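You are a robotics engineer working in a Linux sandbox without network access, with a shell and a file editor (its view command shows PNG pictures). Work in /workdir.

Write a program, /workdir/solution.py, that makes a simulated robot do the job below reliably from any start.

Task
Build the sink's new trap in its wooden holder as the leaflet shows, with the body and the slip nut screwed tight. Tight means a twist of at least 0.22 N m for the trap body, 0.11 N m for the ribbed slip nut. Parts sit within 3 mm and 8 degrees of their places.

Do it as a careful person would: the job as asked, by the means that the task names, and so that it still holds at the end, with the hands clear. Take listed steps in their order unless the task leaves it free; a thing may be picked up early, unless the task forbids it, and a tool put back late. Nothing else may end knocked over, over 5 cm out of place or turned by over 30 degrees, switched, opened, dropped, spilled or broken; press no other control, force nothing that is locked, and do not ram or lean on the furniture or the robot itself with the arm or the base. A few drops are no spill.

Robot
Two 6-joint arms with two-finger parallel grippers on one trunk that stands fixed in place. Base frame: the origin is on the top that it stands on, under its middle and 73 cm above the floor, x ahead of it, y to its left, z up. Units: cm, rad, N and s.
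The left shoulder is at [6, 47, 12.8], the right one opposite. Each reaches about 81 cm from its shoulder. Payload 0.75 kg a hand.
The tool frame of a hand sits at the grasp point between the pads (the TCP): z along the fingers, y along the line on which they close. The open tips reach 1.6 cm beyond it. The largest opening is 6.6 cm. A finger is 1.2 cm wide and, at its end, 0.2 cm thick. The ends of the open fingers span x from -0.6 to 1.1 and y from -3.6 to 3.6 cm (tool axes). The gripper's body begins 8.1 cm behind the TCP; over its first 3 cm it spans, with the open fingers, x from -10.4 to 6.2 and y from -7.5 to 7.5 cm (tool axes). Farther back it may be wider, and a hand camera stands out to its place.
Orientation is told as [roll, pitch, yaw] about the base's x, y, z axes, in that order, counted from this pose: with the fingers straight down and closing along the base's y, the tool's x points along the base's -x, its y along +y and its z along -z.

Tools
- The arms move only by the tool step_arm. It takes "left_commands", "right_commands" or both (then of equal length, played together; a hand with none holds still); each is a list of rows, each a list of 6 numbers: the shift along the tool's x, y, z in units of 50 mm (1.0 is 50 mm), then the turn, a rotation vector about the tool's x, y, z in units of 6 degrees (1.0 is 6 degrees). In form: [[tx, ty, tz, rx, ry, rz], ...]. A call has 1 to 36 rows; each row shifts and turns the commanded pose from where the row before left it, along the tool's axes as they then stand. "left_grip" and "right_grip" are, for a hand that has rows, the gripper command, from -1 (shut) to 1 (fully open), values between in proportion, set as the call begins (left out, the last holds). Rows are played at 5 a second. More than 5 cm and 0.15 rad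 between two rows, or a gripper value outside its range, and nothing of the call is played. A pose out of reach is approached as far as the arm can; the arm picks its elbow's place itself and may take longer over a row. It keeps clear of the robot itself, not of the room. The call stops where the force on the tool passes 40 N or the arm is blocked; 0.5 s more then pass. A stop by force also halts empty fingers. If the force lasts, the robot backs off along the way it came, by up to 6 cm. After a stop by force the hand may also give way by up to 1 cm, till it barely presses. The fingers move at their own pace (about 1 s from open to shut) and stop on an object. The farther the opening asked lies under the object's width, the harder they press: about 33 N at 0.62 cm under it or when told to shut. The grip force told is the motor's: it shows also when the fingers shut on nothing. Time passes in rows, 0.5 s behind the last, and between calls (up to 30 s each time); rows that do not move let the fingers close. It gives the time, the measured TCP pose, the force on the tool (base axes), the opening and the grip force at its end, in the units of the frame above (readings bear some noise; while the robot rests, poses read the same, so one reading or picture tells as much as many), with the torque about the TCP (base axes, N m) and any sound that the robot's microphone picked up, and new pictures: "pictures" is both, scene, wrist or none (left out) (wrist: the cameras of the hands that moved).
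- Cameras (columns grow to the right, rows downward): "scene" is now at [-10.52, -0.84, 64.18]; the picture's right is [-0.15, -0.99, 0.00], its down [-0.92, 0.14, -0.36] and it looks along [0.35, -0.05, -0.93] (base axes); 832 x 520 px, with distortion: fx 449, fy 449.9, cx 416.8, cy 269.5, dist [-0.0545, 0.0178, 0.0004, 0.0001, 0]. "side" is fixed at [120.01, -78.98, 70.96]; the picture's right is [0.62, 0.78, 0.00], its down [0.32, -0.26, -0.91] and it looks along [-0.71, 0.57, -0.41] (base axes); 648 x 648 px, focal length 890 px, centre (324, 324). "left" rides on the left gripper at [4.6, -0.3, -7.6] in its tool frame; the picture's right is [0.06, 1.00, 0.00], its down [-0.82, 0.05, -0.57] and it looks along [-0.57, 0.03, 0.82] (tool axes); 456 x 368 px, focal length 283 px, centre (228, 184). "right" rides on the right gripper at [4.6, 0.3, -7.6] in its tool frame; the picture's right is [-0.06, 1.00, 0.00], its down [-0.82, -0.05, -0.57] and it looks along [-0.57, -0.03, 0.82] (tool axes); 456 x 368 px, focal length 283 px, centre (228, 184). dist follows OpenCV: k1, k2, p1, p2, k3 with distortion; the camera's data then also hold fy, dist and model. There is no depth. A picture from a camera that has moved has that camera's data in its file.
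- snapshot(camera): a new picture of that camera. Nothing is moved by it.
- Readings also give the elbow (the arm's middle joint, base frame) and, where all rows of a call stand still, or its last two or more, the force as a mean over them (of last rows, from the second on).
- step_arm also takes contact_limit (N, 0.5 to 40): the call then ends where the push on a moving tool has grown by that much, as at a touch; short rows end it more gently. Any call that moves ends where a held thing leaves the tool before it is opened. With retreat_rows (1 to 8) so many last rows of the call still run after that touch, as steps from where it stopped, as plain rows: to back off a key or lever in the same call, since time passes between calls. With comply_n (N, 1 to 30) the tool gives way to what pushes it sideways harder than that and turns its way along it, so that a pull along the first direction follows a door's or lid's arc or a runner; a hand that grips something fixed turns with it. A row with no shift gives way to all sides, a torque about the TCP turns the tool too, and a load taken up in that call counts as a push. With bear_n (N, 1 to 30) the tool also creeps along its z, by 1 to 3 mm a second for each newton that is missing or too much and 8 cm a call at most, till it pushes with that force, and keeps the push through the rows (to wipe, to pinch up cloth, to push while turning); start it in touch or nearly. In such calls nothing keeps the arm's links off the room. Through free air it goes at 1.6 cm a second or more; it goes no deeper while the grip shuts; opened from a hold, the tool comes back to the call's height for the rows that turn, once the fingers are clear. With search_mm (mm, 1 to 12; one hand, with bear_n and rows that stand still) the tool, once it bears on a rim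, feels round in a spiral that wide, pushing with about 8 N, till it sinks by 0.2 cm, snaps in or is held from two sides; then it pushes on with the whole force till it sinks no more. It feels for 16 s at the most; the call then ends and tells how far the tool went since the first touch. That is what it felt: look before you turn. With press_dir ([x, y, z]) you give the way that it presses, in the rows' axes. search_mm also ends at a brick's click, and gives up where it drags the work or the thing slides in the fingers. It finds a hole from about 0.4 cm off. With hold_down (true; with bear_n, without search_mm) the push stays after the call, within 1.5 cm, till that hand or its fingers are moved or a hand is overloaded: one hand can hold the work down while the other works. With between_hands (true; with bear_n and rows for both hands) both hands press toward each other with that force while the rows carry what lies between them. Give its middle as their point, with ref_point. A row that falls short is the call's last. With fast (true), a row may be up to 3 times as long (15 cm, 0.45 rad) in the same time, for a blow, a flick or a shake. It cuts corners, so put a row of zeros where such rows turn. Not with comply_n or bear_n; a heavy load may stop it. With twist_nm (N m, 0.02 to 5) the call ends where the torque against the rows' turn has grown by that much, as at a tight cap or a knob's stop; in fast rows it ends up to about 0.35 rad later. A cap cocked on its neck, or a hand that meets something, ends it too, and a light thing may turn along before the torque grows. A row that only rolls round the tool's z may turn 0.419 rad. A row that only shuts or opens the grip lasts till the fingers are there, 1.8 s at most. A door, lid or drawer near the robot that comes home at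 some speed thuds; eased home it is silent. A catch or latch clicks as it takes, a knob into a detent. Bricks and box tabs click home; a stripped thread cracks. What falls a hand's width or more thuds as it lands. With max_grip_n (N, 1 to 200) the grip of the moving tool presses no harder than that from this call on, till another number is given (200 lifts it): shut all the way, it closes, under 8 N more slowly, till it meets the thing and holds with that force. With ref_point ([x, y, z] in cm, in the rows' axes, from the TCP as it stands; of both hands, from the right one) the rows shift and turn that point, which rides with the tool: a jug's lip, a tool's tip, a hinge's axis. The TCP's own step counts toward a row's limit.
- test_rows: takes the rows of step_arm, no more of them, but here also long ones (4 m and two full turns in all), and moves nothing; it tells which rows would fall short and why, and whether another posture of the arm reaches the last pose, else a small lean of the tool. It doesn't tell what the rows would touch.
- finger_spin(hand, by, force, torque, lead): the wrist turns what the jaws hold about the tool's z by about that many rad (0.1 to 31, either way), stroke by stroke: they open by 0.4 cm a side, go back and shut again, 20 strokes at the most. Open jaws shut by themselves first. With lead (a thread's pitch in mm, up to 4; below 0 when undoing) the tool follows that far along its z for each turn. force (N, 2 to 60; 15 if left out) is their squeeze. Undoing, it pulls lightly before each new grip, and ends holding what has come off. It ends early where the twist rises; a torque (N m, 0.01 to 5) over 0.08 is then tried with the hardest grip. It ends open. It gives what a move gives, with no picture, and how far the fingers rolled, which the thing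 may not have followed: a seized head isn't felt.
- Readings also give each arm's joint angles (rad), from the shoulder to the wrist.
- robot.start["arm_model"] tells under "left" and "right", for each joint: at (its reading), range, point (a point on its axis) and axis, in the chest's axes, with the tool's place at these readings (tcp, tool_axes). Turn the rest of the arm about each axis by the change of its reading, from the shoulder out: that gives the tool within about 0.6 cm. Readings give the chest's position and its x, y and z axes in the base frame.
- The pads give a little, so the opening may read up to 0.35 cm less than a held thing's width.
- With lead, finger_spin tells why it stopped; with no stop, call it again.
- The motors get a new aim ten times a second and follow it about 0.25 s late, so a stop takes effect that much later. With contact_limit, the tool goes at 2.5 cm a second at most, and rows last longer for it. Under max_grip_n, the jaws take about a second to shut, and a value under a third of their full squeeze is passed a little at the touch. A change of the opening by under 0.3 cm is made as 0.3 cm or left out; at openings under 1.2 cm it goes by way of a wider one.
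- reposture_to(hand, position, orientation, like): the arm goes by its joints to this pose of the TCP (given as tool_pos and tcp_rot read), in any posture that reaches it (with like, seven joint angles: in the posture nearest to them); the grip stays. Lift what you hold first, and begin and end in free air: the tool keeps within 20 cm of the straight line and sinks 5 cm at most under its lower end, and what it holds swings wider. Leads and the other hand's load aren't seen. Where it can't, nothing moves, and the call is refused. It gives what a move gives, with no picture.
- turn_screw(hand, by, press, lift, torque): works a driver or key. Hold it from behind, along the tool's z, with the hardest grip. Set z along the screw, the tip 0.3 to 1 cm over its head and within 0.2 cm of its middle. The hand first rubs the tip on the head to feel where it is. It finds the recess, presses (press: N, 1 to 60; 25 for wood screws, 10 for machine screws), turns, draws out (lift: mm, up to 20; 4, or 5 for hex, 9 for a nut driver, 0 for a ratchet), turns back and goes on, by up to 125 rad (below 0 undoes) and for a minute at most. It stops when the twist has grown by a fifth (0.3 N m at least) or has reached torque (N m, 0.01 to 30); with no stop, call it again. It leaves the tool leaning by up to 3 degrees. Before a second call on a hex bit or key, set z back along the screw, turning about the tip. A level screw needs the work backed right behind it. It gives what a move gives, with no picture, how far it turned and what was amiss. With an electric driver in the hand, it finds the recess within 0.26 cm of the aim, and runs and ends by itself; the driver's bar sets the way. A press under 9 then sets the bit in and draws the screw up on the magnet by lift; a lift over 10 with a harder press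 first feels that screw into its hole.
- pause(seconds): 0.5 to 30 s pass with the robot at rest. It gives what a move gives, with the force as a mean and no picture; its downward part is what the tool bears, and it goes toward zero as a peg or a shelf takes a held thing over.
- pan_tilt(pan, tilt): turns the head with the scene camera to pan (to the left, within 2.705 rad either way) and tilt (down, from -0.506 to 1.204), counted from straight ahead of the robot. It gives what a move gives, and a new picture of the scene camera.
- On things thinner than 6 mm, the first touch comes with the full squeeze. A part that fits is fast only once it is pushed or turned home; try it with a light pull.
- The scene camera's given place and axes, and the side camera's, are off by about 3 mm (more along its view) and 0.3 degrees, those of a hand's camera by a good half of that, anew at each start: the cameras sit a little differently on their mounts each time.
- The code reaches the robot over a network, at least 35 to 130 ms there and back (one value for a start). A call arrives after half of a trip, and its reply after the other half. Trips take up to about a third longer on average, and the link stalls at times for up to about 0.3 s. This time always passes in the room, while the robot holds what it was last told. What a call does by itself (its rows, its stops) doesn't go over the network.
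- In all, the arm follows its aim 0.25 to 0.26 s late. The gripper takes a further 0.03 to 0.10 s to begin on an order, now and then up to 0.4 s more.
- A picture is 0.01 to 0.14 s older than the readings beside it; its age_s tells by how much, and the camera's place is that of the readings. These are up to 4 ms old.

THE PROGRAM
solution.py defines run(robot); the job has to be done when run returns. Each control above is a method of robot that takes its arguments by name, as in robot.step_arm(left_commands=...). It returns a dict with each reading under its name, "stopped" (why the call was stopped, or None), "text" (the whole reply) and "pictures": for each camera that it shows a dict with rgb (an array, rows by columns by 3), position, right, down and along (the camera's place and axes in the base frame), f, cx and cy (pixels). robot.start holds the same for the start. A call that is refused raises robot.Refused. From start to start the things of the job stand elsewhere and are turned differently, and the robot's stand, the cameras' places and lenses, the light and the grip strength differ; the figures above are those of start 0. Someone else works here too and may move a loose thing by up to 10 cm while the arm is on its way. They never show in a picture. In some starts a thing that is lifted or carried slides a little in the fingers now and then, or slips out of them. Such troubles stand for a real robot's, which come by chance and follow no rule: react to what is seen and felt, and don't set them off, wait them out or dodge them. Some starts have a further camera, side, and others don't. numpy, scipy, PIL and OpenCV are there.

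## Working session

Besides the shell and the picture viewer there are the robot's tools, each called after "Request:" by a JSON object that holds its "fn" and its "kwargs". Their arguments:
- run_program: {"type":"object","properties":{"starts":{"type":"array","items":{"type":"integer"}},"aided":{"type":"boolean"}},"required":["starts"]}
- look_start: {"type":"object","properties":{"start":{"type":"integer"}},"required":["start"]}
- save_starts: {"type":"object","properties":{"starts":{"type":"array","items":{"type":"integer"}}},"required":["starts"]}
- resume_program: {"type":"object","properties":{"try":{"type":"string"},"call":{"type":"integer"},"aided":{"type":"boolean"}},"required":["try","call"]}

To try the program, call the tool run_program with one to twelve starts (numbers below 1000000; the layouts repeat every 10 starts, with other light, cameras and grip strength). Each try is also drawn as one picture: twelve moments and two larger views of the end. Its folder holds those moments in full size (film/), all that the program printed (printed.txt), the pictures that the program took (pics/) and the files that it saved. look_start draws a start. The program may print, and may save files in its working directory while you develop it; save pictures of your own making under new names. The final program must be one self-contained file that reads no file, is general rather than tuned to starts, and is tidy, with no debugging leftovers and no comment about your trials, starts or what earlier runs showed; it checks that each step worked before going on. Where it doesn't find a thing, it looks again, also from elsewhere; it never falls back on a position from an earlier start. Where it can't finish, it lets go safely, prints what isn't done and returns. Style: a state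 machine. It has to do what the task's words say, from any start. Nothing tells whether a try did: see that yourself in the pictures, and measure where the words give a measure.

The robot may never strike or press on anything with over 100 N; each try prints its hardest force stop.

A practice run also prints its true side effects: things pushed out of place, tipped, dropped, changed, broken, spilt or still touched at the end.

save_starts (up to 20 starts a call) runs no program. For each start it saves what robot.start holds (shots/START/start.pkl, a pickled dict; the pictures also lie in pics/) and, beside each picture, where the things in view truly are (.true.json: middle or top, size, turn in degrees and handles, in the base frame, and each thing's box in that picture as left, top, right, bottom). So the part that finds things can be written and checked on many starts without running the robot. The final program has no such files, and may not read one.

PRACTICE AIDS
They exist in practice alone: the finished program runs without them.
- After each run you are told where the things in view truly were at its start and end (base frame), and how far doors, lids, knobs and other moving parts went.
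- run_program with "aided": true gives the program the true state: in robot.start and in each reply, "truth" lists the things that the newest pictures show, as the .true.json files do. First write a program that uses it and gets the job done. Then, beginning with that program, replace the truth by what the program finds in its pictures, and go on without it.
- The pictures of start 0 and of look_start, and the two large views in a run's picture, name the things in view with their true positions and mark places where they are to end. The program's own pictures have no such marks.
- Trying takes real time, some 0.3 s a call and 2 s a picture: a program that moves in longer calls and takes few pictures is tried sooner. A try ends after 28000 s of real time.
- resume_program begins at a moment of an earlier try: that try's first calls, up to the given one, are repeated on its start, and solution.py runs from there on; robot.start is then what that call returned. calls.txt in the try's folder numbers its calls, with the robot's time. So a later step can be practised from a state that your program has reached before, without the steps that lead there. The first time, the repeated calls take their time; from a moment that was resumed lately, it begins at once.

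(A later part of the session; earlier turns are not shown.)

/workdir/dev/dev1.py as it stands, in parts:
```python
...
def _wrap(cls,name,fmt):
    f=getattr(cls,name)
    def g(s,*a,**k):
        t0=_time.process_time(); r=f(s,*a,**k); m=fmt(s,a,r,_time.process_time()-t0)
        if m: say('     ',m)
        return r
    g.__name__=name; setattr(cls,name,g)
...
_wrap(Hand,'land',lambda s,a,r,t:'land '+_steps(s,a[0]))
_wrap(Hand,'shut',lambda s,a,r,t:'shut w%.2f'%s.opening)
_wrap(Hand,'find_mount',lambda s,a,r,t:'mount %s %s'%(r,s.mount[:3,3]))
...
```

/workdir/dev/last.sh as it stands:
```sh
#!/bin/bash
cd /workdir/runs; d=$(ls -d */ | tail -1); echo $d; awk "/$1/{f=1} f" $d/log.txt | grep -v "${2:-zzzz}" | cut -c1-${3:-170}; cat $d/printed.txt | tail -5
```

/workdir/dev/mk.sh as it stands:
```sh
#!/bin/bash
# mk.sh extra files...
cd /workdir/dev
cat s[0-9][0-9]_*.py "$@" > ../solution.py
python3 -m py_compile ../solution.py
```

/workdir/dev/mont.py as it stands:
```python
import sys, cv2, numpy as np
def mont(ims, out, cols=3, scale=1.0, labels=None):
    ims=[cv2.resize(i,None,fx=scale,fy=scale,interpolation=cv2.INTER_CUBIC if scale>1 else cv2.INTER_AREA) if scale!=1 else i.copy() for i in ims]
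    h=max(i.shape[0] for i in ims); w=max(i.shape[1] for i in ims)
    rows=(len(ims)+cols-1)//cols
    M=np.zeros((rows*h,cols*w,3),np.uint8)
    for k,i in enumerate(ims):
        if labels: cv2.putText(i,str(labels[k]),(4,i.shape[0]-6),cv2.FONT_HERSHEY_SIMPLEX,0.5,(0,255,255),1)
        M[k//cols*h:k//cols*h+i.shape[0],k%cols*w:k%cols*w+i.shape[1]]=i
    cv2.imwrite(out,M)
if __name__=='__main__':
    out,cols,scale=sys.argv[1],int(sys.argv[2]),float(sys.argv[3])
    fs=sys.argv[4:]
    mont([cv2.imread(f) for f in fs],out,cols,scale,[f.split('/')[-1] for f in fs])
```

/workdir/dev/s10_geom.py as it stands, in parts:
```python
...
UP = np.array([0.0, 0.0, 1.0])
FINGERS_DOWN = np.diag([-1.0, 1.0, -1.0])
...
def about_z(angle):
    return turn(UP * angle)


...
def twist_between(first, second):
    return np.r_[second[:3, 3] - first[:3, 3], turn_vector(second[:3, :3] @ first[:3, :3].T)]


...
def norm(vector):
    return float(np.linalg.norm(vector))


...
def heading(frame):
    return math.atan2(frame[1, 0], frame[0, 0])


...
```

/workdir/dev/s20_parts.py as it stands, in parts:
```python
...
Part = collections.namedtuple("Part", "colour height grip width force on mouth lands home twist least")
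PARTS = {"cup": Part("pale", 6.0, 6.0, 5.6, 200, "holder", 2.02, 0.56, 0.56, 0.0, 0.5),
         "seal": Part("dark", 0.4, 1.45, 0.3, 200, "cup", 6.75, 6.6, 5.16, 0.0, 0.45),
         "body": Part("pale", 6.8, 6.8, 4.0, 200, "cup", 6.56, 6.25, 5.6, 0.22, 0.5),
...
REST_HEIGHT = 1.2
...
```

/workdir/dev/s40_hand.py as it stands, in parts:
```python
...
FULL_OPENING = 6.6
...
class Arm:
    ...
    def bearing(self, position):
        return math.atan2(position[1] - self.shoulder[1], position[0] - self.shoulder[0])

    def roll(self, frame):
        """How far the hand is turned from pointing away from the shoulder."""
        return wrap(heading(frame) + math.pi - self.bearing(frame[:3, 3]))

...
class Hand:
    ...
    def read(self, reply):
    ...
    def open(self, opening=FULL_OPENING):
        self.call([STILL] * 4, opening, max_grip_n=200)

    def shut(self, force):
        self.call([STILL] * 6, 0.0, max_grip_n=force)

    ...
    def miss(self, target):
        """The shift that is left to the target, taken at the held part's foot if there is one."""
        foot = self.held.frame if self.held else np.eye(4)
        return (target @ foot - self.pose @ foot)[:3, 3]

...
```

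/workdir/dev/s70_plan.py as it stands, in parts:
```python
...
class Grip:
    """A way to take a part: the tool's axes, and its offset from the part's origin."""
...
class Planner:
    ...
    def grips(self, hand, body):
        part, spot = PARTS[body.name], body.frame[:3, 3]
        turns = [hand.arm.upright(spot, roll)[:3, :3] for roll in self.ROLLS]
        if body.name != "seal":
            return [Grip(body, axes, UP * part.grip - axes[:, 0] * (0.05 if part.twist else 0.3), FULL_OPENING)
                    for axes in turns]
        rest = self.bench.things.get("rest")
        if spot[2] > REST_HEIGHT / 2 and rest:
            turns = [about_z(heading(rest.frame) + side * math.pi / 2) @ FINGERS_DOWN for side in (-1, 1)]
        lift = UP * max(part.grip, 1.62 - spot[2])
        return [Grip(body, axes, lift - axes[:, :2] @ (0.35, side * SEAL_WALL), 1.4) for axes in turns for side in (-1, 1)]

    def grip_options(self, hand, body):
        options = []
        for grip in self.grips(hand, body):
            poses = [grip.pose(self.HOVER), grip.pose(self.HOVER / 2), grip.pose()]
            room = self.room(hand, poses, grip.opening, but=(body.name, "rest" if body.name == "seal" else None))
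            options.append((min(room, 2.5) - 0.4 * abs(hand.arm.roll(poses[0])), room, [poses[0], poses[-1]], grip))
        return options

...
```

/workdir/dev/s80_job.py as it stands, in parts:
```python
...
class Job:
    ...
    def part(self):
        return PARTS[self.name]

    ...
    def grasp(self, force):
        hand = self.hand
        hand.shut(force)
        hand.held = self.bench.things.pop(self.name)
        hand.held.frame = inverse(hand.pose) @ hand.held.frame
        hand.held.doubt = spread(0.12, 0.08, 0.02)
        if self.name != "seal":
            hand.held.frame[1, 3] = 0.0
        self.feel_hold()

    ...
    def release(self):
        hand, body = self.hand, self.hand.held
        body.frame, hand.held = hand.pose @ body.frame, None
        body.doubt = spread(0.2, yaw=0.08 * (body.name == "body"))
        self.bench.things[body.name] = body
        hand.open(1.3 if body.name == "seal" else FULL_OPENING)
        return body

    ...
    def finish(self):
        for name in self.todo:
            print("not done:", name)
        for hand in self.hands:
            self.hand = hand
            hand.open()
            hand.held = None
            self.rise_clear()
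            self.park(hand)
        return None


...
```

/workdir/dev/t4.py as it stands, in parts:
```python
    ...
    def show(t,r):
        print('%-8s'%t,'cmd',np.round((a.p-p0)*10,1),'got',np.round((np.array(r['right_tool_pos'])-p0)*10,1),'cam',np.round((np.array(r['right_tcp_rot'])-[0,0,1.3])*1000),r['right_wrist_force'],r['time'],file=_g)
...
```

```bash
cd /workdir/dev; ./last.sh . "zzz" 240
```

```text
026_start4/
== cup survey call 0 t 0 real 0 cpu 0 left  
      scan 1 ['cup', 'seal', 'body', 'pipe', 'washer', 'nut', 'fitting'] -> holder [10.7 -0.1 -0. ] 0.80 rest [10.1 25.1 -0. ] 0.62 cup [ 8.2 10.5 -0. ] 0.90 body [-2.9 13.8  0. ] 0.85 pipe [ -0.1 -10.5  -0. ] 0.81 nut [  1.9 -31.2  -0. ] 0
== cup choose call 3 t 7 real 15 cpu 8 left  true [8.4, 10.6] z0.0 yaw -116.0 tilt 0
      mount True [ 4.48 -0.15 -7.39]
   look 2 l holder 0.83/414 cup 0.85/81 pipe 0.24/34 nut 0.35/69 fitting 0.32/82 washer 0.39/59 | d 4.6mm 2.4deg 1.2s
   look 3 l holder 0.83/516 cup 1.00/44 pipe 0.85/13 nut 0.84/55 fitting 0.65/94 washer 0.78/63 | d 0.5mm 0.1deg 0.3s
   look 4 l holder 0.87/497 cup 0.98/97 pipe 0.75/83 nut 0.78/46 fitting 0.67/94 | d 0.4mm 0.1deg 0.1s
== cup pick call 14 t 25 real 33 cpu 10 left est [ 8.11 10.43  0.  ] 0.0deg true [8.4, 10.6] z0.0 yaw -116.0 tilt 0
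   look 5 l holder 0.80/319 cup 0.86/235 body 0.38/13 | d 1.3mm 0.2deg 0.2s
      yaw True 3.4
   look 6 l holder 0.86/409 cup 0.92/184 body 1.00/49 pipe 0.74/46 nut 0.67/9 fitting 0.60/86 washer 0.72/54 | d 0.3mm 0.1deg 0.2s
      lower [ 0.4 -0.3  0.3] mm F2.0 
   look 7 l holder 0.85/416 cup 0.93/215 body 1.00/24 pipe 0.69/16 fitting 0.57/53 washer 0.78/41 | d 0.4mm 0.0deg 0.2s
      lower [ 0.1 -0.7  0.5] mm F2.2 
   look 8 l holder 0.86/422 cup 0.83/269 body 1.00/10 pipe 0.38/8 fitting 0.58/12 | d 0.3mm 0.1deg 0.2s
      shut w5.67
   look 9 l [cup 0.79/258 at [0.28 0.   5.92] ax [0.6 0.1]] holder 0.84/272 body 1.00/52 pipe 0.67/24 fitting 0.56/70 washer 0.71/56 | d 0.3mm 0.1deg 0.2s
== cup place call 32 t 46 real 54 cpu 11 left  true [8.7, 11.2] z5.1 yaw -117.0 tilt 2
   look 10 l [cup 0.78/259 at [ 0.29 -0.    5.92] ax [0.6 0.1]] holder 0.93/121 fitting 0.68/114 washer 0.80/74 | d 0.2mm 0.1deg 0.1s
      lower [ 0.2 -0.5  0.8] mm F1.7 
   look 11 l [cup 0.78/259 at [0.29 0.   5.92] ax [0.6 0. ]] holder 0.90/133 fitting 0.75/121 washer 0.77/75 | d 0.2mm 0.1deg 0.1s
      land (-0.3 -0.3 20.0|1) (-0.2 -0.1 17.6|1) (-0.3 -0.2 16.0|2) (-0.2 -0.3 13.3|1) (-0.3 0.0 11.1|2) (-0.2 -0.1 9.2|1) (-0.1 -0.1 6.3|2) (0.2 0.6 3.9|1) (-0.1 0.4 1.5|1) (0.1 0.3 1.0|6)
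== cup check call 49 t 63 real 75 cpu 12 left  true [10.9, 0.0] z0.6 yaw -90.0 tilt 1
   look 12 l holder 0.92/248 fitting 0.78/117 washer 0.78/74 cup 0.92/216 | d 0.1mm 0.1deg 0.1s
== seal choose call 52 t 67 real 80 cpu 12 left est [-0.03  0.    0.63] 0.4deg true [11.0, 0.0] z0.6 yaw -90.0 tilt 0
== seal pick call 53 t 67 real 80 cpu 12 left est [10.1 25.1  1.2] 0.0deg true [10.4, 25.3] z1.2 yaw -89.0 tilt 0
   look 13 l rest 0.61/67 seal 0.85/248 | d 0.5mm 0.1deg 0.2s
      lower [-0.4  0.5  0.8] mm F1.6 
   look 14 l rest 0.65/68 seal 0.84/256 | d 0.2mm 0.1deg 0.1s
      lower [0.4 0.5 0.2] mm F2.3 
   look 15 l rest 0.90/67 seal 0.75/303 | d 0.4mm 0.1deg 0.1s
      shut w0.28
   look 16 l [seal 0.76/242 at [ 0.32 -2.66  1.38] ax [1.2 1.6]] rest 0.64/73 | d 0.2mm 0.0deg 0.1s
== seal place call 68 t 89 real 110 cpu 13 left  true [10.5, 25.8] z7.2 yaw -89.0 tilt 0
   look 17 l [seal 0.67/243 at [ 0.33 -2.67  1.39] ax [1.1 1.4]] holder 0.98/129 nut 0.00/11 fitting 0.67/15 cup 0.84/113 | d 0.6mm 0.1deg 0.2s
      lower [ 0.1  0.1 -1. ] mm F1.4 
   look 18 l [seal 0.66/241 at [ 0.33 -2.67  1.42] ax [0.8 1.9]] holder 0.96/100 fitting 0.85/13 cup 0.85/128 | d 0.3mm 0.0deg 0.1s
      land (-0.1 -0.3 6.1|2) (-0.1 -0.4 3.7|2) (-0.5 0.5 1.2|3) (0.1 -0.3 1.2|6)
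== seal check call 80 t 104 real 137 cpu 13 left  true [11.0, 0.0] z6.6 yaw -179.0 tilt 2
   look 19 l holder 0.92/177 fitting 0.69/64 cup 0.66/117 seal 0.51/190 | d 0.4mm 0.0deg 0.4s
   look 20 l holder 0.68/149 fitting 0.64/89 cup 0.86/64 seal 0.58/31 | d 0.4mm 0.1deg 0.2s
== body choose call 86 t 110 real 148 cpu 14 left est [-0.03 -0.05  5.17] 0.8deg true [6.5, 5.7] z-0.3 yaw -146.0 tilt 159
== body pick call 87 t 110 real 148 cpu 14 left est [-2.99 13.79  0.  ] 0.0deg true [-3.3, 12.9] z0.0 yaw -121.0 tilt 0
   look 21 l holder 0.43/14 body 0.78/233 | d 0.5mm 0.2deg 0.1s
      lower [0.4 0.1 0.1] mm F2.0 
   look 22 l body 0.83/261 | d 0.3mm 0.0deg 0.1s
      lower [-0.5 -0.4  0.3] mm F2.5 
   look 23 l body 0.76/321 | d 0.2mm 0.0deg 0.1s
      shut w3.97
   look 24 l [body 0.78/254 at [0.07 0.02 6.83] ax [ 0.1 -0.1]] holder 0.44/9 | d 0.0mm 0.0deg 0.1s
== body place call 102 t 133 real 172 cpu 14 left  true [-2.9, 13.4] z5.0 yaw -121.0 tilt 2
   look 25 l [body 0.77/254 at [0.07 0.   6.82] ax [-0.1  0.1]] holder 0.96/97 pipe 1.00/19 fitting 0.65/93 washer 0.79/68 cup 0.88/8 | d 0.4mm 0.1deg 0.2s
      lower [-0.6 -0.1  0.3] mm F0.7 
   look 26 l [body 0.75/254 at [0.07 0.   6.82] ax [-0.1  0.1]] holder 0.96/91 pipe 0.95/19 fitting 0.61/98 washer 0.81/69 cup 0.85/39 seal 0.76/54 | d 0.3mm 0.1deg 0.2s
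      land (-0.7 -0.1 8.2|1) (0.2 -0.2 6.3|1) (0.1 -0.0 3.5|2) (0.5 -0.0 2.0|5) (0.5 -0.1 2.0|7)
!! setback while at place (body): it sticks 2.0 mm above its seat
== body recover call 114 t 149 real 195 cpu 15 left  true [12.3, -0.7] z6.2 yaw -28.0 tilt 2
== body place call 115 t 150 real 196 cpu 15 left  true [12.5, -0.4] z8.5 yaw -28.0 tilt 1
   look 27 l [body 0.74/247 at [-0.03  0.01  6.83] ax [ 0.7 -0. ]] holder 0.95/87 pipe 0.89/19 fitting 0.62/93 washer 0.78/68 cup 0.26/39 seal 1.00/38 | d 0.2mm 0.0deg 0.2s
      lower [-0.1  0.3  0.2] mm F0.1 
   look 28 l [body 0.71/242 at [-0.05  0.    6.82] ax [1.1 0.1]] holder 0.94/95 pipe 0.94/18 fitting 0.60/98 washer 0.79/68 cup 0.87/23 seal 0.71/58 | d 0.1mm 0.1deg 0.3s
      land (-0.3 -0.0 9.7|0) (-0.3 0.0 7.8|-0) (-0.3 0.4 6.3|1) (-0.3 0.2 5.4|2) (-0.0 -0.1 3.1|2) (-0.1 -0.3 1.8|4) (0.1 -0.8 1.7|10)
== body screw call 130 t 163 real 210 cpu 16 left  true [12.2, -0.7] z6.3 yaw -29.0 tilt 1
      roll 1.20 -> -0.95 T0.10 F4.4 [10.71 -0.31  6.37]
      roll 1.20 -> -2.15 T0.13 F4.3 [10.65 -0.18  6.31]
      roll 0.25 -> -2.40 T0.13 F4.6 [10.67 -0.14  6.3 ]
== body regrip call 133 t 169 real 218 cpu 16 left  true [9.8, -0.1] z6.2 yaw -179.0 tilt 1
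   look 29 l holder 0.79/91 rest 1.00/27 cup 0.68/44 seal 0.73/22 body 0.73/300 | d 0.5mm 0.1deg 0.2s
      lower [ 0.3  1.1 -6.4] mm F0.8 
      shut w4.87
== body screw call 139 t 179 real 227 cpu 16 left  true [9.4, 0.2] z6.0 yaw -178.0 tilt 3
      roll 1.20 -> 1.22 T0.10 F-0.3 [10.57  0.05  6.21]
      roll 1.20 -> 0.02 T0.09 F0.2 [10.85  0.36  6.21]
      roll 1.20 -> -1.19 T0.14 F0.2 [10.95  0.13  6.34]
      roll 1.20 -> -2.38 T0.14 F-0.8 [11.03 -0.2   6.35]
== body regrip call 143 t 190 real 241 cpu 16 left  true [11.1, -1.3] z6.1 yaw -87.0 tilt 0
   look 30 l holder 0.75/109 rest 1.00/27 cup 0.69/26 seal 0.65/23 body 0.75/286 | d 0.9mm 0.1deg 0.3s
      lower [-1.3 -0.4 -9.2] mm F0.3 
      shut w5.61
== body screw call 149 t 199 real 250 cpu 16 left  true [11.0, -1.2] z6.0 yaw -86.0 tilt 1
      roll 1.20 -> 1.22 T0.09 F-0.2 [10.76  0.04  6.08]
      roll 1.20 -> 0.02 T0.13 F0.5 [11.    0.15  6.12]
      roll 1.20 -> -1.18 T0.10 F0.6 [11.43 -0.14  6.28]
      roll 1.20 -> -2.37 T0.10 F-0.7 [10.52 -0.45  6.33]
== body regrip call 153 t 210 real 264 cpu 16 left  true [12.0, -0.2] z6.1 yaw 1.0 tilt 3
   look 31 l holder 0.92/143 rest 1.00/27 cup 0.88/50 seal 0.74/31 body 0.31/336 | d 0.9mm 0.2deg 0.5s
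      lower [-1.7 -0.8 -4.4] mm F0.0 
      shut w3.97
== body screw call 158 t 218 real 271 cpu 17 left  true [12.2, 0.1] z5.7 yaw 3.0 tilt 1
      roll 1.20 -> 1.21 T0.08 F2.4 [10.77 -0.01  6.29]
      roll 1.20 -> 0.00 T0.08 F1.4 [10.9  -0.09  6.28]
      roll 1.20 -> -1.18 T0.35 F1.0 [11.05 -0.27  6.22]
      roll 0.03 -> -1.21 T0.34 F0.7 [11.03 -0.27  6.22]
      roll 0.03 -> -1.23 T0.36 F1.3 [11.02 -0.27  6.21]
      roll 0.03 -> -1.26 T0.39 F1.3 [11.03 -0.28  6.21]
      roll 0.03 -> -1.28 T0.38 F1.3 [11.02 -0.28  6.21]
      roll 0.03 -> -1.31 T0.38 F0.6 [11.02 -0.27  6.2 ]
      roll 0.03 -> -1.33 T0.39 F1.6 [11.02 -0.28  6.2 ]
      roll 0.03 -> -1.36 T0.36 F1.5 [11.01 -0.28  6.2 ]
      roll 0.03 -> -1.38 T0.48 F2.6 [11.   -0.26  6.19]
!! body: twist 0.38 N m
== body check call 169 t 232 real 291 cpu 17 left  true [10.0, 0.4] z5.5 yaw 148.0 tilt 2
   look 32 l holder 0.87/166 pipe 0.73/91 fitting 0.47/43 cup 1.00/18 seal 0.72/50 body 0.65/256 | d 0.2mm 0.2deg 0.2s
== pipe choose call 172 t 235 real 295 cpu 17 left est [-0.02  0.01  5.62] 0.2deg true [9.9, 0.7] z5.6 yaw 150.0 tilt 0
      mount True [ 4.66  0.17 -7.26]
   look 33 r holder 0.74/274 rest 0.95/56 cup 0.95/62 seal 0.63/62 body 0.72/258 | d 12.2mm 2.9deg 1.2s
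   look 34 r holder 0.63/328 pipe 0.83/24 cup 0.91/78 seal 0.67/76 body 0.71/312 | d 2.4mm 0.2deg 0.2s
   look 35 r holder 0.86/278 rest 0.94/35 cup 0.88/72 seal 0.60/70 body 0.74/297 | d 1.1mm 0.2deg 0.2s
== pipe pick call 185 t 263 real 323 cpu 19 right est [ -0.23 -10.49  -0.  ] 0.0deg true [0.0, -10.3] z0.0 yaw -172.0 tilt 0
   look 36 r holder 0.73/266 rest 1.00/22 pipe 0.73/73 fitting 0.72/29 cup 0.83/64 seal 0.73/64 body 0.75/143 | d 1.1mm 0.2deg 0.2s
      lower [-0.5  0.3  1.1] mm F1.6 
   look 37 r holder 0.72/274 pipe 0.79/135 cup 0.76/68 seal 0.62/73 body 0.70/77 | d 0.5mm 0.1deg 0.2s
      lower [0.6 0.5 0.4] mm F2.0 
   look 38 r holder 0.77/252 pipe 0.77/196 cup 0.84/73 seal 0.57/82 body 0.94/34 | d 0.2mm 0.1deg 0.2s
      shut w3.07
   look 39 r [pipe 0.73/167 at [ 0.38 -0.01  6.38] ax [0.1 0.1]] holder 0.85/78 fitting 0.68/47 cup 0.80/64 seal 0.73/66 body 0.85/123 | d 0.4mm 0.1deg 0.2s
== pipe place call 201 t 287 real 350 cpu 20 right  true [0.3, -10.8] z5.2 yaw -172.0 tilt 2
   look 40 r [pipe 0.72/167 at [ 0.34 -0.02  6.39] ax [0.4 0.1]] holder 0.87/76 rest 0.95/57 cup 0.65/31 seal 0.39/36 body 0.66/147 | d 1.0mm 0.2deg 0.2s
      lower [ 0.7 -0.6 -4.6] mm F2.0 
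   look 41 r [pipe 0.74/167 at [ 0.4  -0.01  6.38] ax [-0.  0.]] holder 0.88/78 rest 0.95/59 cup 0.56/27 seal 0.83/42 body 0.66/162 | d 0.2mm 0.0deg 0.3s
      land (0.6 -0.1 24.4|2) (0.6 -0.3 21.7|2) (-0.2 -0.3 18.6|3) (-0.4 0.3 17.2|2) (-0.6 0.2 15.5|0) (-0.6 0.3 8.8|2) (-0.7 0.1 3.2|2) (-0.4 0.2 1.5|2) (-0.6 0.8 1.0|6) (-0.6 0.8 1.0|7)
== pipe check call 218 t 306 real 396 cpu 21 right  true [10.9, 0.1] z10.2 yaw -126.0 tilt 1
   look 42 r holder 0.87/92 rest 0.96/54 cup 0.71/24 seal 0.83/36 body 0.72/153 pipe 0.78/77 | d 0.4mm 0.0deg 0.2s
== washer choose call 221 t 310 real 405 cpu 21 right est [-0.01 -0.01 10.19] 0.1deg true [11.0, 0.0] z10.2 yaw -126.0 tilt 0
== washer pick call 222 t 310 real 405 cpu 21 right est [ 22.43 -21.28   0.  ] 0.0deg true [22.6, -21.1] z0.0 yaw 119.0 tilt 0
   look 43 r holder 0.86/266 fitting 0.77/96 washer 0.60/174 cup 0.59/29 | d 2.6mm 0.3deg 0.1s
      lower [ 0.4 -0.2  0.1] mm F1.8 
   look 44 r holder 0.88/160 fitting 0.83/103 washer 0.63/227 | d 0.3mm 0.1deg 0.1s
      lower [-0.   0.  -0.2] mm F1.8 
   look 45 r holder 0.95/37 fitting 0.66/64 washer 0.56/297 | d 0.5mm 0.1deg 0.1s
      shut w4.03
   look 46 r [washer 0.52/286 at [ 0.25 -0.01  1.55] ax [-1.1 -0.5]] holder 0.89/218 fitting 0.92/37 cup 0.50/20 | d 0.8mm 0.1deg 0.1s
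== washer place call 237 t 336 real 442 cpu 22 right  true [22.5, -21.5] z5.8 yaw 119.0 tilt 1
   look 47 r [washer 0.49/285 at [ 0.25 -0.02  1.57] ax [-0.9 -0.7]] holder 0.80/71 rest 0.96/27 cup 0.58/26 seal 0.72/40 body 0.67/161 pipe 0.61/72 | d 1.9mm 0.2deg 0.2s
      lower [ 0.6  0.8 -3. ] mm F2.3 
   look 48 r [washer 0.48/285 at [ 0.26 -0.01  1.56] ax [-0.9 -0.5]] holder 0.76/76 rest 0.93/27 cup 0.69/26 seal 0.73/44 body 0.68/167 pipe 0.58/69 | d 0.3mm 0.0deg 0.2s
      land (-0.3 -0.4 46.6|2) (-0.5 0.3 42.6|1) (-0.5 -0.3 35.8|2) (-0.6 0.0 32.5|2) (-1.0 0.1 26.3|1) (-0.8 -0.7 20.6|1) (-0.3 0.2 17.2|1) (0.2 0.0 13.1|2) (0.1 -0.6 7.3|1) (0.2 -0.1 7.0|2) (0.5 -0.2 4.5|1) (0.4 0.4 3.5|2) (0.4 0.5 1.4|5) 
== washer check call 260 t 361 real 492 cpu 23 right  true [11.1, 0.1] z12.4 yaw 74.0 tilt 1
   look 49 r holder 0.84/86 rest 0.97/61 cup 0.68/25 seal 0.71/42 body 0.67/156 pipe 0.81/112 washer 0.71/85 | d 0.2mm 0.1deg 0.2s
== nut choose call 263 t 365 real 502 cpu 23 right est [ 0.   -0.   12.38] 0.4deg true [11.0, 0.0] z12.4 yaw 75.0 tilt 0
== nut pick call 264 t 365 real 502 cpu 23 right est [  1.85 -31.26   0.  ] 0.0deg true [2.0, -31.0] z0.0 yaw 101.0 tilt 0
   look 50 r holder 0.89/99 nut 0.85/238 | d 2.4mm 0.1deg 0.1s
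      lower [ 0.3  0.4 -0.4] mm F2.0 
   look 51 r holder 0.76/41 nut 0.87/320 | d 0.5mm 0.1deg 0.1s
      lower [-0.6  0.4  0.8] mm F2.7 
   look 52 r nut 0.86/416 | d 0.2mm 0.1deg 0.1s
      shut w5.02
   look 53 r [nut 0.74/391 at [ 0.08 -0.01  2.27] ax [-0.3 -0.4]] holder 0.97/58 | d 0.2mm 0.1deg 0.1s
== nut place call 279 t 387 real 533 cpu 23 right  true [2.4, -31.6] z6.0 yaw 101.0 tilt 1
   look 54 r [nut 0.74/391 at [ 0.07 -0.01  2.27] ax [ 0.  -0.1]] holder 0.86/66 rest 0.87/54 cup 0.64/25 seal 0.80/40 body 0.69/94 pipe 0.77/26 washer 0.60/50 | d 1.0mm 0.2deg 0.2s
      lower [ 0.2  0.  -2.6] mm F1.3 
   look 55 r [nut 0.71/391 at [ 0.07 -0.02  2.27] ax [-0. -0.]] holder 0.87/67 rest 0.90/59 cup 0.64/25 seal 0.76/41 body 0.70/98 pipe 0.47/40 washer 0.50/48 | d 0.5mm 0.1deg 0.2s
      land (0.5 0.6 49.8|2) (0.5 0.2 43.2|3) (0.1 -0.2 38.0|2) (0.1 0.6 34.2|1) (0.3 0.4 28.4|2) (-0.3 -0.4 22.1|2) (-0.1 0.5 19.4|2) (-0.5 -0.4 12.3|1) (-0.5 -0.1 8.8|1) (-0.7 -0.3 3.8|0) (-0.9 0.3 3.4|0) (-0.2 0.7 2.6|2) (-0.6 0.9 1.2|5) 
== nut screw call 302 t 413 real 598 cpu 24 right  true [11.0, 0.0] z12.1 yaw 88.0 tilt 0
      roll 1.20 -> -1.07 T0.12 F2.9 [10.57 -0.07 12.17]
      roll 1.20 -> -2.27 T0.09 F4.8 [10.63 -0.   12.07]
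      roll 0.13 -> -2.40 T0.09 F7.0 [10.65 -0.02 12.06]
== nut regrip call 305 t 419 real 611 cpu 24 right  true [11.0, 0.1] z12.0 yaw -57.0 tilt 1
   look 56 r holder 0.83/121 cup 0.61/44 seal 0.69/29 body 0.64/123 pipe 0.65/165 nut 0.73/268 | d 0.7mm 0.2deg 0.3s
      lower [-0.1  0.  -3.6] mm F0.0 
      shut w5.12
== nut screw call 313 t 432 real 628 cpu 25 right  true [10.9, 0.0] z12.0 yaw -57.0 tilt 0
      roll 1.20 -> 1.21 T0.10 F-0.3 [10.7  -0.19 12.02]
      roll 1.20 -> 0.02 T0.07 F-0.4 [10.61 -0.21 11.99]
      roll 1.20 -> -1.18 T0.13 F-0.2 [10.48 -0.12 11.86]
      roll 1.20 -> -2.38 T0.10 F0.0 [10.54  0.02 11.84]
== nut regrip call 317 t 441 real 652 cpu 25 right  true [10.9, 0.1] z11.8 yaw 29.0 tilt 1
   look 57 r holder 0.82/125 cup 0.70/43 seal 0.70/27 body 0.68/124 pipe 0.66/179 nut 0.70/280 | d 0.1mm 0.2deg 0.3s
      lower [-0.2  0.1 -1.3] mm F2.1 
      shut w5.12
== nut screw call 326 t 453 real 669 cpu 25 right  true [11.0, 0.0] z11.8 yaw 29.0 tilt 0
      roll 1.20 -> 1.21 T0.09 F2.2 [10.68 -0.22 11.78]
      roll 1.20 -> 0.01 T0.08 F2.8 [10.38 -0.15 11.77]
      roll 1.20 -> -1.19 T0.06 F1.7 [10.34  0.04 11.71]
      roll 1.20 -> -2.39 T0.07 F2.7 [10.62  0.05 11.62]
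== nut regrip call 330 t 463 real 694 cpu 25 right  true [10.9, 0.1] z11.5 yaw 115.0 tilt 1
   look 58 r holder 0.79/131 cup 0.72/46 seal 0.76/29 body 0.65/132 pipe 0.66/190 nut 0.68/285 | d 0.8mm 0.3deg 0.3s
      lower [ 0.3  1.  -3.5] mm F-0.4 
      shut w5.08
== nut screw call 337 t 473 real 708 cpu 25 right  true [11.0, 0.0] z11.5 yaw 115.0 tilt 0
      roll 1.20 -> 1.22 T0.11 F0.9 [10.72 -0.14 11.54]
      roll 1.20 -> 0.02 T0.09 F2.0 [10.65 -0.05 11.45]
      roll 1.20 -> -1.18 T0.12 F0.2 [10.64 -0.04 11.47]
      roll 1.20 -> -2.39 T0.09 F-0.6 [10.7  -0.07 11.45]
== nut regrip call 341 t 486 real 745 cpu 26 right  true [11.0, 0.0] z11.4 yaw -159.0 tilt 0
   look 59 r holder 0.85/131 cup 0.82/45 seal 0.69/32 body 0.65/137 pipe 0.70/194 nut 0.68/280 | d 0.3mm 0.1deg 0.4s
      lower [ 0.3  0.1 -2.6] mm F0.7 
      shut w5.05
== nut screw call 349 t 497 real 760 cpu 26 right  true [11.0, 0.0] z11.3 yaw -159.0 tilt 0
      roll 1.20 -> 1.21 T0.08 F2.3 [10.73 -0.23 11.26]
      roll 1.20 -> 0.02 T0.37 F0.6 [10.56 -0.26 11.23]
      roll 0.03 -> -0.00 T0.47 F0.2 [10.55 -0.26 11.23]
!! nut: twist 0.38 N m
== nut check call 352 t 506 real 787 cpu 26 right  true [10.8, 0.0] z11.2 yaw 63.0 tilt 1
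   look 60 r holder 0.88/94 rest 0.94/54 cup 0.58/26 seal 0.71/42 body 0.59/95 pipe 0.73/113 nut 0.66/128 | d 0.8mm 0.1deg 0.5s
== fitting choose call 355 t 511 real 794 cpu 27 right est [ 0.03  0.02 11.2 ] 0.3deg true [11.0, 0.0] z11.2 yaw 64.0 tilt 0
== fitting pick call 356 t 511 real 795 cpu 27 right est [ 13.19 -16.2    0.  ] 0.0deg true [13.4, -16.0] z0.0 yaw -144.0 tilt 0
   look 61 r holder 0.85/239 fitting 0.86/129 cup 0.57/44 seal 0.56/70 body 0.61/83 | d 0.7mm 0.2deg 0.2s
      lower [ 0.2  0.6 -0.3] mm F1.2 
   look 62 r holder 0.83/253 fitting 0.82/158 cup 0.71/49 seal 0.57/80 body 0.76/38 | d 0.6mm 0.1deg 0.2s
      lower [-0.3 -0.3 -0.2] mm F2.2 
   look 63 r holder 0.86/247 fitting 0.85/202 cup 0.74/38 | d 0.4mm 0.1deg 0.1s
      shut w5.24
   look 64 r [fitting 0.92/179 at [ 0.16 -0.01  3.95] ax [ 0.4 -0. ]] holder 0.82/160 cup 0.62/32 seal 0.53/57 body 0.96/28 | d 0.6mm 0.0deg 0.2s
== fitting place call 371 t 532 real 817 cpu 27 right  true [13.4, -16.7] z5.5 yaw -144.0 tilt 2
   look 65 r [fitting 0.85/179 at [ 0.16 -0.    3.96] ax [ 0.5 -0.1]] holder 0.84/64 rest 0.81/54 seal 0.82/34 body 0.66/59 nut 0.53/80 | d 0.4mm 0.2deg 0.2s
      lower [ 1.8  0.9 -1.1] mm F1.9 
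   look 66 r [fitting 0.82/179 at [ 0.18 -0.    3.95] ax [ 0.3 -0.1]] holder 0.86/65 rest 0.96/54 seal 0.88/32 body 0.75/60 nut 0.56/85 | d 0.3mm 0.0deg 0.2s
      land (1.7 0.7 16.7|1) (-0.4 -0.1 13.2|2) (-0.3 0.6 11.6|2) (-0.4 0.2 8.2|1) (-0.6 0.3 3.7|1) (-0.8 0.3 0.7|1) (-0.6 0.7 0.5|3) (-0.6 0.7 0.5|4) (-0.5 0.8 0.3|5) (-0.5 0.7 0.3|6)
== fitting check call 386 t 547 real 851 cpu 28 right  true [11.0, 0.1] z16.1 yaw -127.0 tilt 1
   look 67 r holder 0.85/65 rest 0.96/54 cup 0.88/25 seal 0.92/36 body 0.75/60 nut 0.42/78 fitting 0.83/150 | d 0.3mm 0.1deg 0.4s
== end choose call 389 t 550 real 855 cpu 28 right est [-0.01  0.05 16.13] 0.7deg true [11.0, 0.0] z16.1 yaw -127.0 tilt 0
== end finish call 389 t 550 real 855 cpu 28 right  
END todo [] setbacks {'body': 1} calls 392 t 559 real 861
setback while at place (body): it sticks 2.0 mm above its seat
body: twist 0.38 N m
nut: twist 0.38 N m
```

View /workdir/runs/026_start4/film.png

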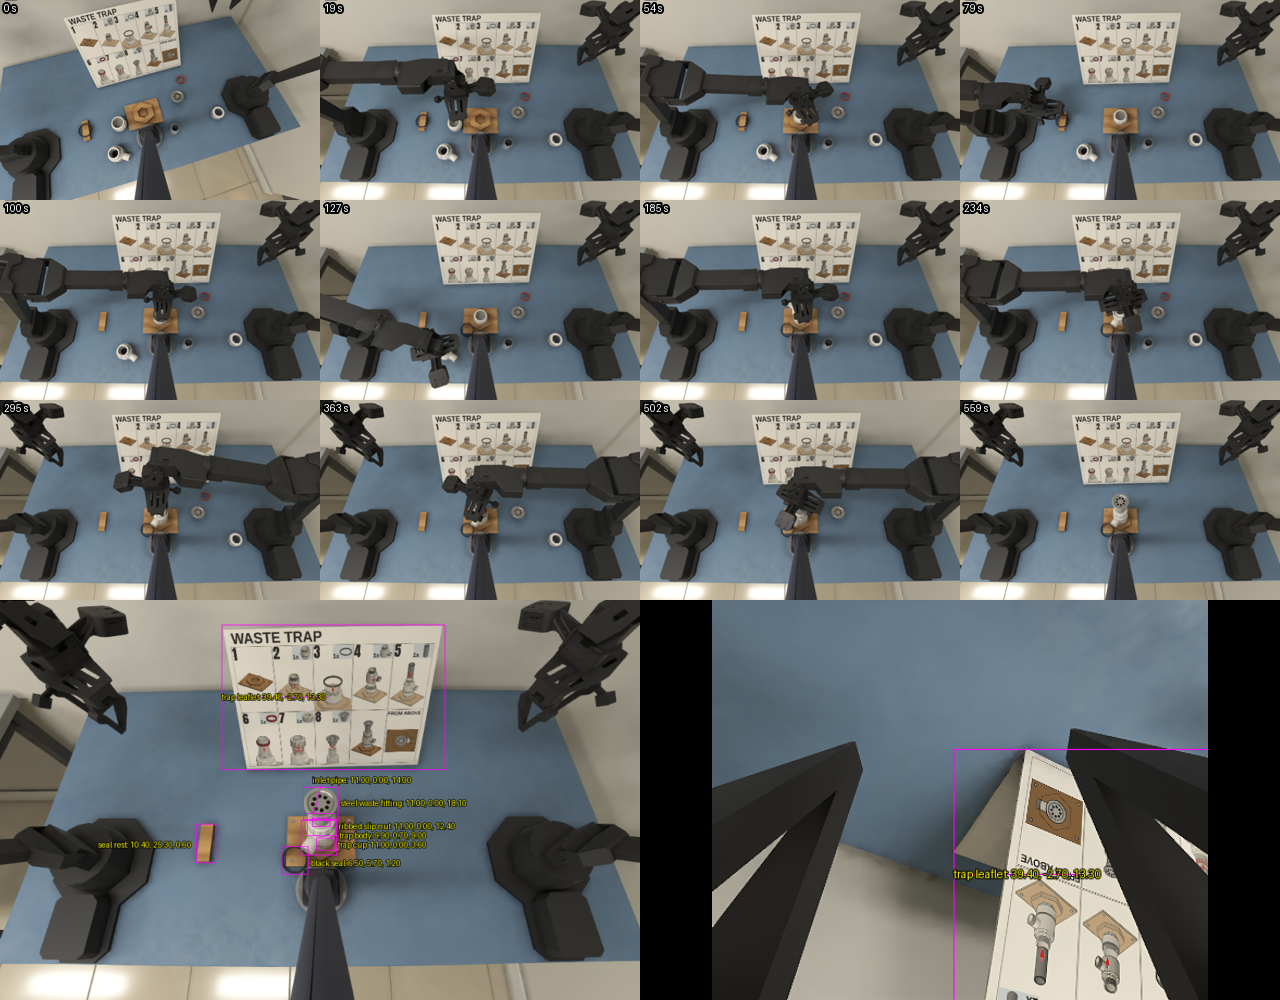

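```bash
cd /workdir/runs/026_start4; ls | head -30; python3 ../../dev/mont.py /workdir/v/m.jpg 2 0.8 o017*.jpg o018*.jpg o019*.jpg o020*.jpg; sed -n 66,90p calls.txt | cut -c1-250
```

```text
calls.txt
ck0.pkl
ck102.pkl
ck114.pkl
ck115.pkl
ck130.pkl
ck133.pkl
ck139.pkl
ck14.pkl
ck143.pkl
ck149.pkl
ck153.pkl
ck158.pkl
ck169.pkl
ck172.pkl
ck185.pkl
ck201.pkl
ck218.pkl
ck221.pkl
ck222.pkl
ck237.pkl
ck260.pkl
ck263.pkl
ck264.pkl
ck279.pkl
ck3.pkl
ck302.pkl
ck305.pkl
ck313.pkl
ck317.pkl
66 87.2 s step_arm
67 89.0 s step_arm
68 89.1 s snapshot
69 89.3 s test_rows
70 94.6 s step_arm
71 94.7 s snapshot
72 96.8 s step_arm
73 98.2 s step_arm
74 99.2 s step_arm
75 100.1 s step_arm
76 100.2 s snapshot
77 101.3 s step_arm
78 102.2 s step_arm
79 103.2 s step_arm
80 104.2 s step_arm
81 106.6 s step_arm
82 107.9 s step_arm
83 108.0 s snapshot
84 108.5 s test_rows
85 110.0 s step_arm
86 110.1 s snapshot
87 110.4 s test_rows
88 112.4 s step_arm
89 117.0 s step_arm
90 117.0 s snapshot
```

View /workdir/v/m.jpg

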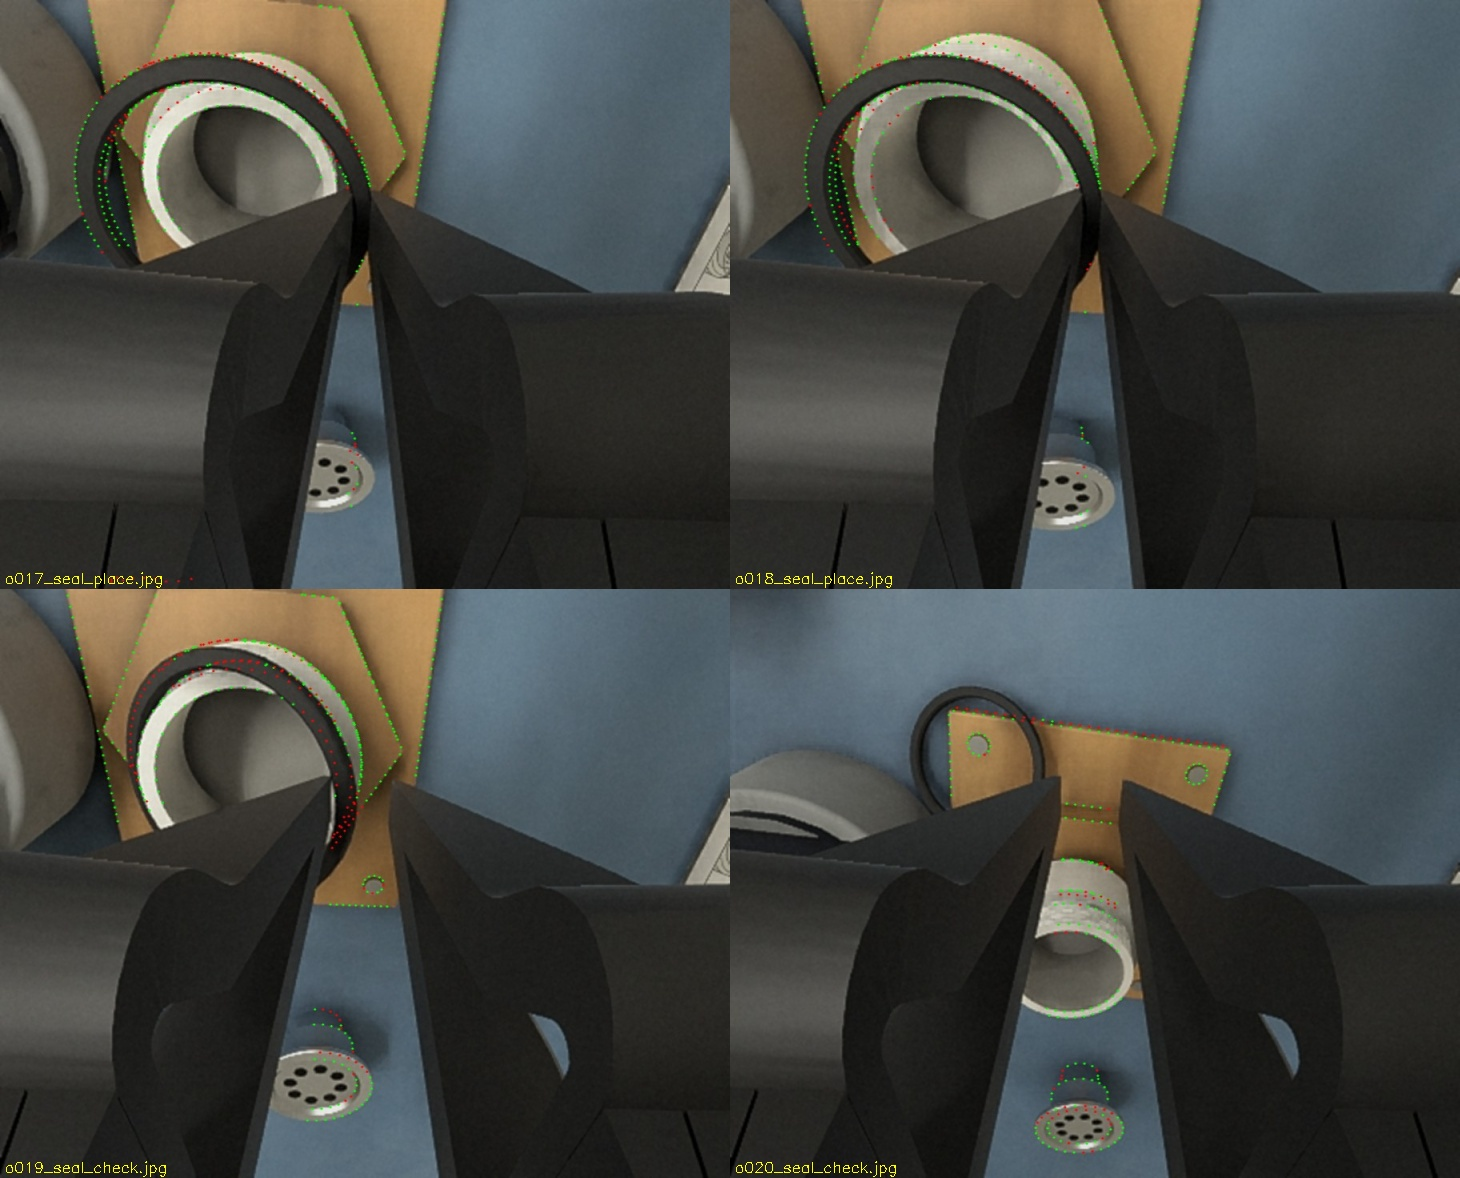

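```bash
cd /workdir/dev; python3 - <<'E'
import re
s=open('s70_plan.py').read()
old=s[s.index('        if body.name != "seal":\n            return [Grip'):s.index('    def grip_options')]
new='''        rest = self.bench.things.get("rest")
        if body.name == "seal" and spot[2] > REST_HEIGHT / 2 and rest:
            turns = [about_z(heading(rest.frame) + side * math.pi / 2) @ FINGERS_DOWN for side in (-1, 1)]
        return [Grip(body, axes, UP * max(part.grip, 1.62 - spot[2]) - axes[:, 0] * (0.05 if part.twist else 0.3), FULL_OPENING)
                for axes in turns]

'''
s=s.replace(old,new); open('s70_plan.py','w').write(s)
s=open('s20_parts.py').read()
s=s.replace('Part("dark", 0.4, 1.45, 0.3, 200, "cup", 6.75, 6.6, 5.16, 0.0, 0.45)','Part("dark", 0.4, 1.45, 5.7, 2, "cup", 6.56, 5.16, 5.16, 0.0, 0.45)')
open('s20_parts.py','w').write(s)
s=open('s80_job.py').read()
s=s.replace('hand.open(1.3 if body.name == "seal" else FULL_OPENING)','hand.open()')
s=s.replace('''        if self.name != "seal":
            hand.held.frame[1, 3] = 0.0
''','''        hand.held.frame[1, 3] = 0.0
''')
open('s80_job.py','w').write(s)
s=open('dev1.py').read()
s=s.replace("_wrap(Hand,'shut'","""def _sag(s,a,r,t):
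    d=twist_between(s.aim,s.reading); b=s.arm.bearing(s.aim[:3,3]); Rz=about_z(-b)
    return 'move %s reach %.0f z %.0f roll %.1f sag %s %s miss %s'%(s.side[0],norm((s.aim[:3,3]-s.arm.shoulder)[:2]),s.aim[2,3],s.arm.roll(s.aim),(Rz@d[:3]*10).round(1),np.degrees(Rz@d[3:]).round(1),(-s.miss(a[-1])*10).round(1))
_wrap(Hand,'move',_sag)
_wrap(Hand,'shut'""")
open('dev1.py','w').write(s)
E
echo "026_start4 52" > resume.txt; echo "body_pick setback 2" > stop.txt; ./mk.sh dev0.py dev1.py
```

```text
(no output)
```

Request:
{"fn": "resume_program", "kwargs": {"try": "026_start4", "call": 52, "aided": true}}

```text
start 4: the program ran to its end; ended at 100 s after 20 calls; force stops 0; side effects: trap seal is still touched; picture: runs/027_start4/film.png
truly, at the start (base frame, cm): trap cup middle [8.4, 10.6, 3.0], turned -116.0 degrees; black seal middle [10.4, 25.3, 1.4], turned -89.0 degrees; inlet pipe middle [0.0, -10.3, 3.8], turned -172.0 degrees; red washer middle [22.6, -21.1, 0.4], turned 119.0 degrees; steel waste fitting middle [13.4, -16.0, 2.0], turned -144.0 degrees; trap body middle [-3.3, 12.9, 3.4], turned -121.0 degrees; ribbed slip nut middle [2.0, -31.0, 1.2], turned 101.0 degrees; trap leaflet middle [39.4, -2.7, 13.3], turned -89.0 degrees
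truly, at the end (base frame, cm): trap cup middle [11.0, 0.0, 3.6], turned -90.0 degrees; black seal middle [24.1, 36.4, 24.8], turned -122.0 degrees; inlet pipe middle [0.0, -10.3, 3.8], turned -172.0 degrees; red washer middle [22.6, -21.1, 0.4], turned 119.0 degrees; steel waste fitting middle [13.4, -16.0, 2.0], turned -144.0 degrees; trap body middle [-3.3, 12.9, 3.4], turned -121.0 degrees; ribbed slip nut middle [2.0, -31.0, 1.2], turned 101.0 degrees; seal rest middle [10.4, 25.9, 0.6], turned -89.0 degrees; trap leaflet middle [39.4, -2.7, 13.3], turned -89.0 degrees
setback while at pick (seal): the fingers are empty
setback while at find (seal): it is not found
```

```bash
cd /workdir/dev; ./last.sh . "zzz" 300; cd ../runs; d=$(ls -d */ | tail -1); cd $d; python3 ../../dev/mont.py /workdir/v/m.jpg 3 0.6 o*.jpg
```

```text
027_start4/
== seal choose call 52 t 67 real 76 cpu 0 left est [-0.03  0.    0.63] 0.4deg 
== seal pick call 53 t 67 real 76 cpu 0 left est [10.1 25.1  1.2] 0.0deg true [10.4, 25.3] z1.2 yaw -89.0 tilt 0
      move l reach 22 z 9 roll 1.3 sag [-0.7  1.6 -1.4] [ 0.8  0.6 -1.1] miss [ 1.6  1.1 -1.4]
   look 1 l rest 0.96/77 seal 0.82/296 | d 0.8mm 0.1deg 0.2s
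      lower [ 0.1 -0.4  0.1] mm F2.6 
   look 2 l rest 0.89/105 seal 0.87/364 | d 0.1mm 0.1deg 0.1s
      lower [-0.1 -0.2 -0.3] mm F1.5 
   look 3 l rest 0.89/134 seal 0.80/474 | d 0.3mm 0.1deg 0.1s
      shut w3.22
!! setback while at pick (seal): the fingers are empty
== seal recover call 67 t 88 real 102 cpu 1 left  true [10.4, 25.5] z1.2 yaw -89.0 tilt 0
      move l reach 22 z 5 roll 1.3 sag [-6.2  2.7 -4.9] [ 0.8  1.  -0.4] miss [ 1.3  6.6 -4.9]
== seal choose call 68 t 89 real 105 cpu 1 left est [-0.03  0.    0.63] 0.4deg true [11.0, 0.0] z0.6 yaw -90.0 tilt 0
== seal find call 68 t 89 real 105 cpu 1 left  true [10.6, 26.2] z3.6 yaw -90.0 tilt 1
      move l reach 21 z 26 roll -0.1 sag [-2.3 -0.9 -0.7] [ 0.4 -0.1 -0.3] miss [-2.3  0.4 -0.5]
      scan 4 ['seal'] -> holder [10.7 -0.1 -0. ] 0.00 rest [10.1 25.7 -0. ] 0.73 1.6s
      scan 5 ['seal'] -> holder [10.7 -0.1 -0. ] 0.00 rest [10.1 25.7 -0. ] 0.73 1.2s
      scan 6 ['seal'] -> holder [10.7 -0.1 -0. ] 0.00 rest [10.1 25.7 -0. ] 0.81 1.3s
!! setback while at find (seal): it is not found
== seal recover call 72 t 100 real 130 cpu 6 left  true [24.1, 36.4] z24.6 yaw -122.0 tilt 0
END todo ['seal', 'body', 'pipe', 'washer', 'nut', 'fitting'] setbacks {'seal': 2} calls 72 t 100 real 130
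setback while at pick (seal): the fingers are empty
setback while at find (seal): it is not found
```

View /workdir/v/m.jpg

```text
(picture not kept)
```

```bash
cd /workdir/dev; python3 - <<'E'
s=open('s20_parts.py').read()
s=s.replace('Part("dark", 0.4, 1.45, 5.7, 2, "cup", 6.56, 5.16, 5.16, 0.0, 0.45)','Part("dark", 0.4, 1.45, 5.68, 0, "cup", 6.56, 5.16, 5.16, 0.0, 0.45)')
open('s20_parts.py','w').write(s)
s=open('s80_job.py').read()
s=s.replace('''        hand.shut(force)
''','''        if force:
            hand.shut(force)
        else:
            hand.open(self.part.width)
''')
open('s80_job.py','w').write(s)
s=open('dev1.py').read()
s=s.replace("_wrap(Hand,'shut'","_wrap(Hand,'open',lambda s,a,r,t:a and a[0]<6 and 'open %.2f w%.2f'%(a[0],s.opening))\n_wrap(Hand,'shut'")
open('dev1.py','w').write(s)
E
cat > show.sh <<'E'
#!/bin/bash
# show.sh cols scale glob...
cd /workdir/runs; d=${RUN:-$(ls -d */ | tail -1)}; cd $d; c=$1; s=$2; shift; shift; python3 ../../dev/mont.py /workdir/v/m.jpg $c $s $(ls $@)
E
chmod +x show.sh; echo "body_pick setback 1" > stop.txt; ./mk.sh dev0.py dev1.py
```

```text
(no output)
```

Request:
{"fn": "resume_program", "kwargs": {"try": "026_start4", "call": 52, "aided": true}}

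```text
start 4: the program ran to its end; ended at 88 s after 16 calls; force stops 0; side effects: none; picture: runs/028_start4/film.png
truly, at the start (base frame, cm): trap cup middle [8.4, 10.6, 3.0], turned -116.0 degrees; black seal middle [10.4, 25.3, 1.4], turned -89.0 degrees; inlet pipe middle [0.0, -10.3, 3.8], turned -172.0 degrees; red washer middle [22.6, -21.1, 0.4], turned 119.0 degrees; steel waste fitting middle [13.4, -16.0, 2.0], turned -144.0 degrees; trap body middle [-3.3, 12.9, 3.4], turned -121.0 degrees; ribbed slip nut middle [2.0, -31.0, 1.2], turned 101.0 degrees; trap leaflet middle [39.4, -2.7, 13.3], turned -89.0 degrees
truly, at the end (base frame, cm): trap cup middle [11.0, 0.0, 3.6], turned -90.0 degrees; black seal middle [10.6, 26.1, 1.4], turned -89.0 degrees; inlet pipe middle [0.0, -10.3, 3.8], turned -172.0 degrees; red washer middle [22.6, -21.1, 0.4], turned 119.0 degrees; steel waste fitting middle [13.4, -16.0, 2.0], turned -144.0 degrees; trap body middle [-3.3, 12.9, 3.4], turned -121.0 degrees; ribbed slip nut middle [2.0, -31.0, 1.2], turned 101.0 degrees; seal rest middle [10.4, 25.3, 0.6], turned -89.0 degrees; trap leaflet middle [39.4, -2.7, 13.3], turned -89.0 degrees
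setback while at pick (seal): the held part is not seen as expected
```

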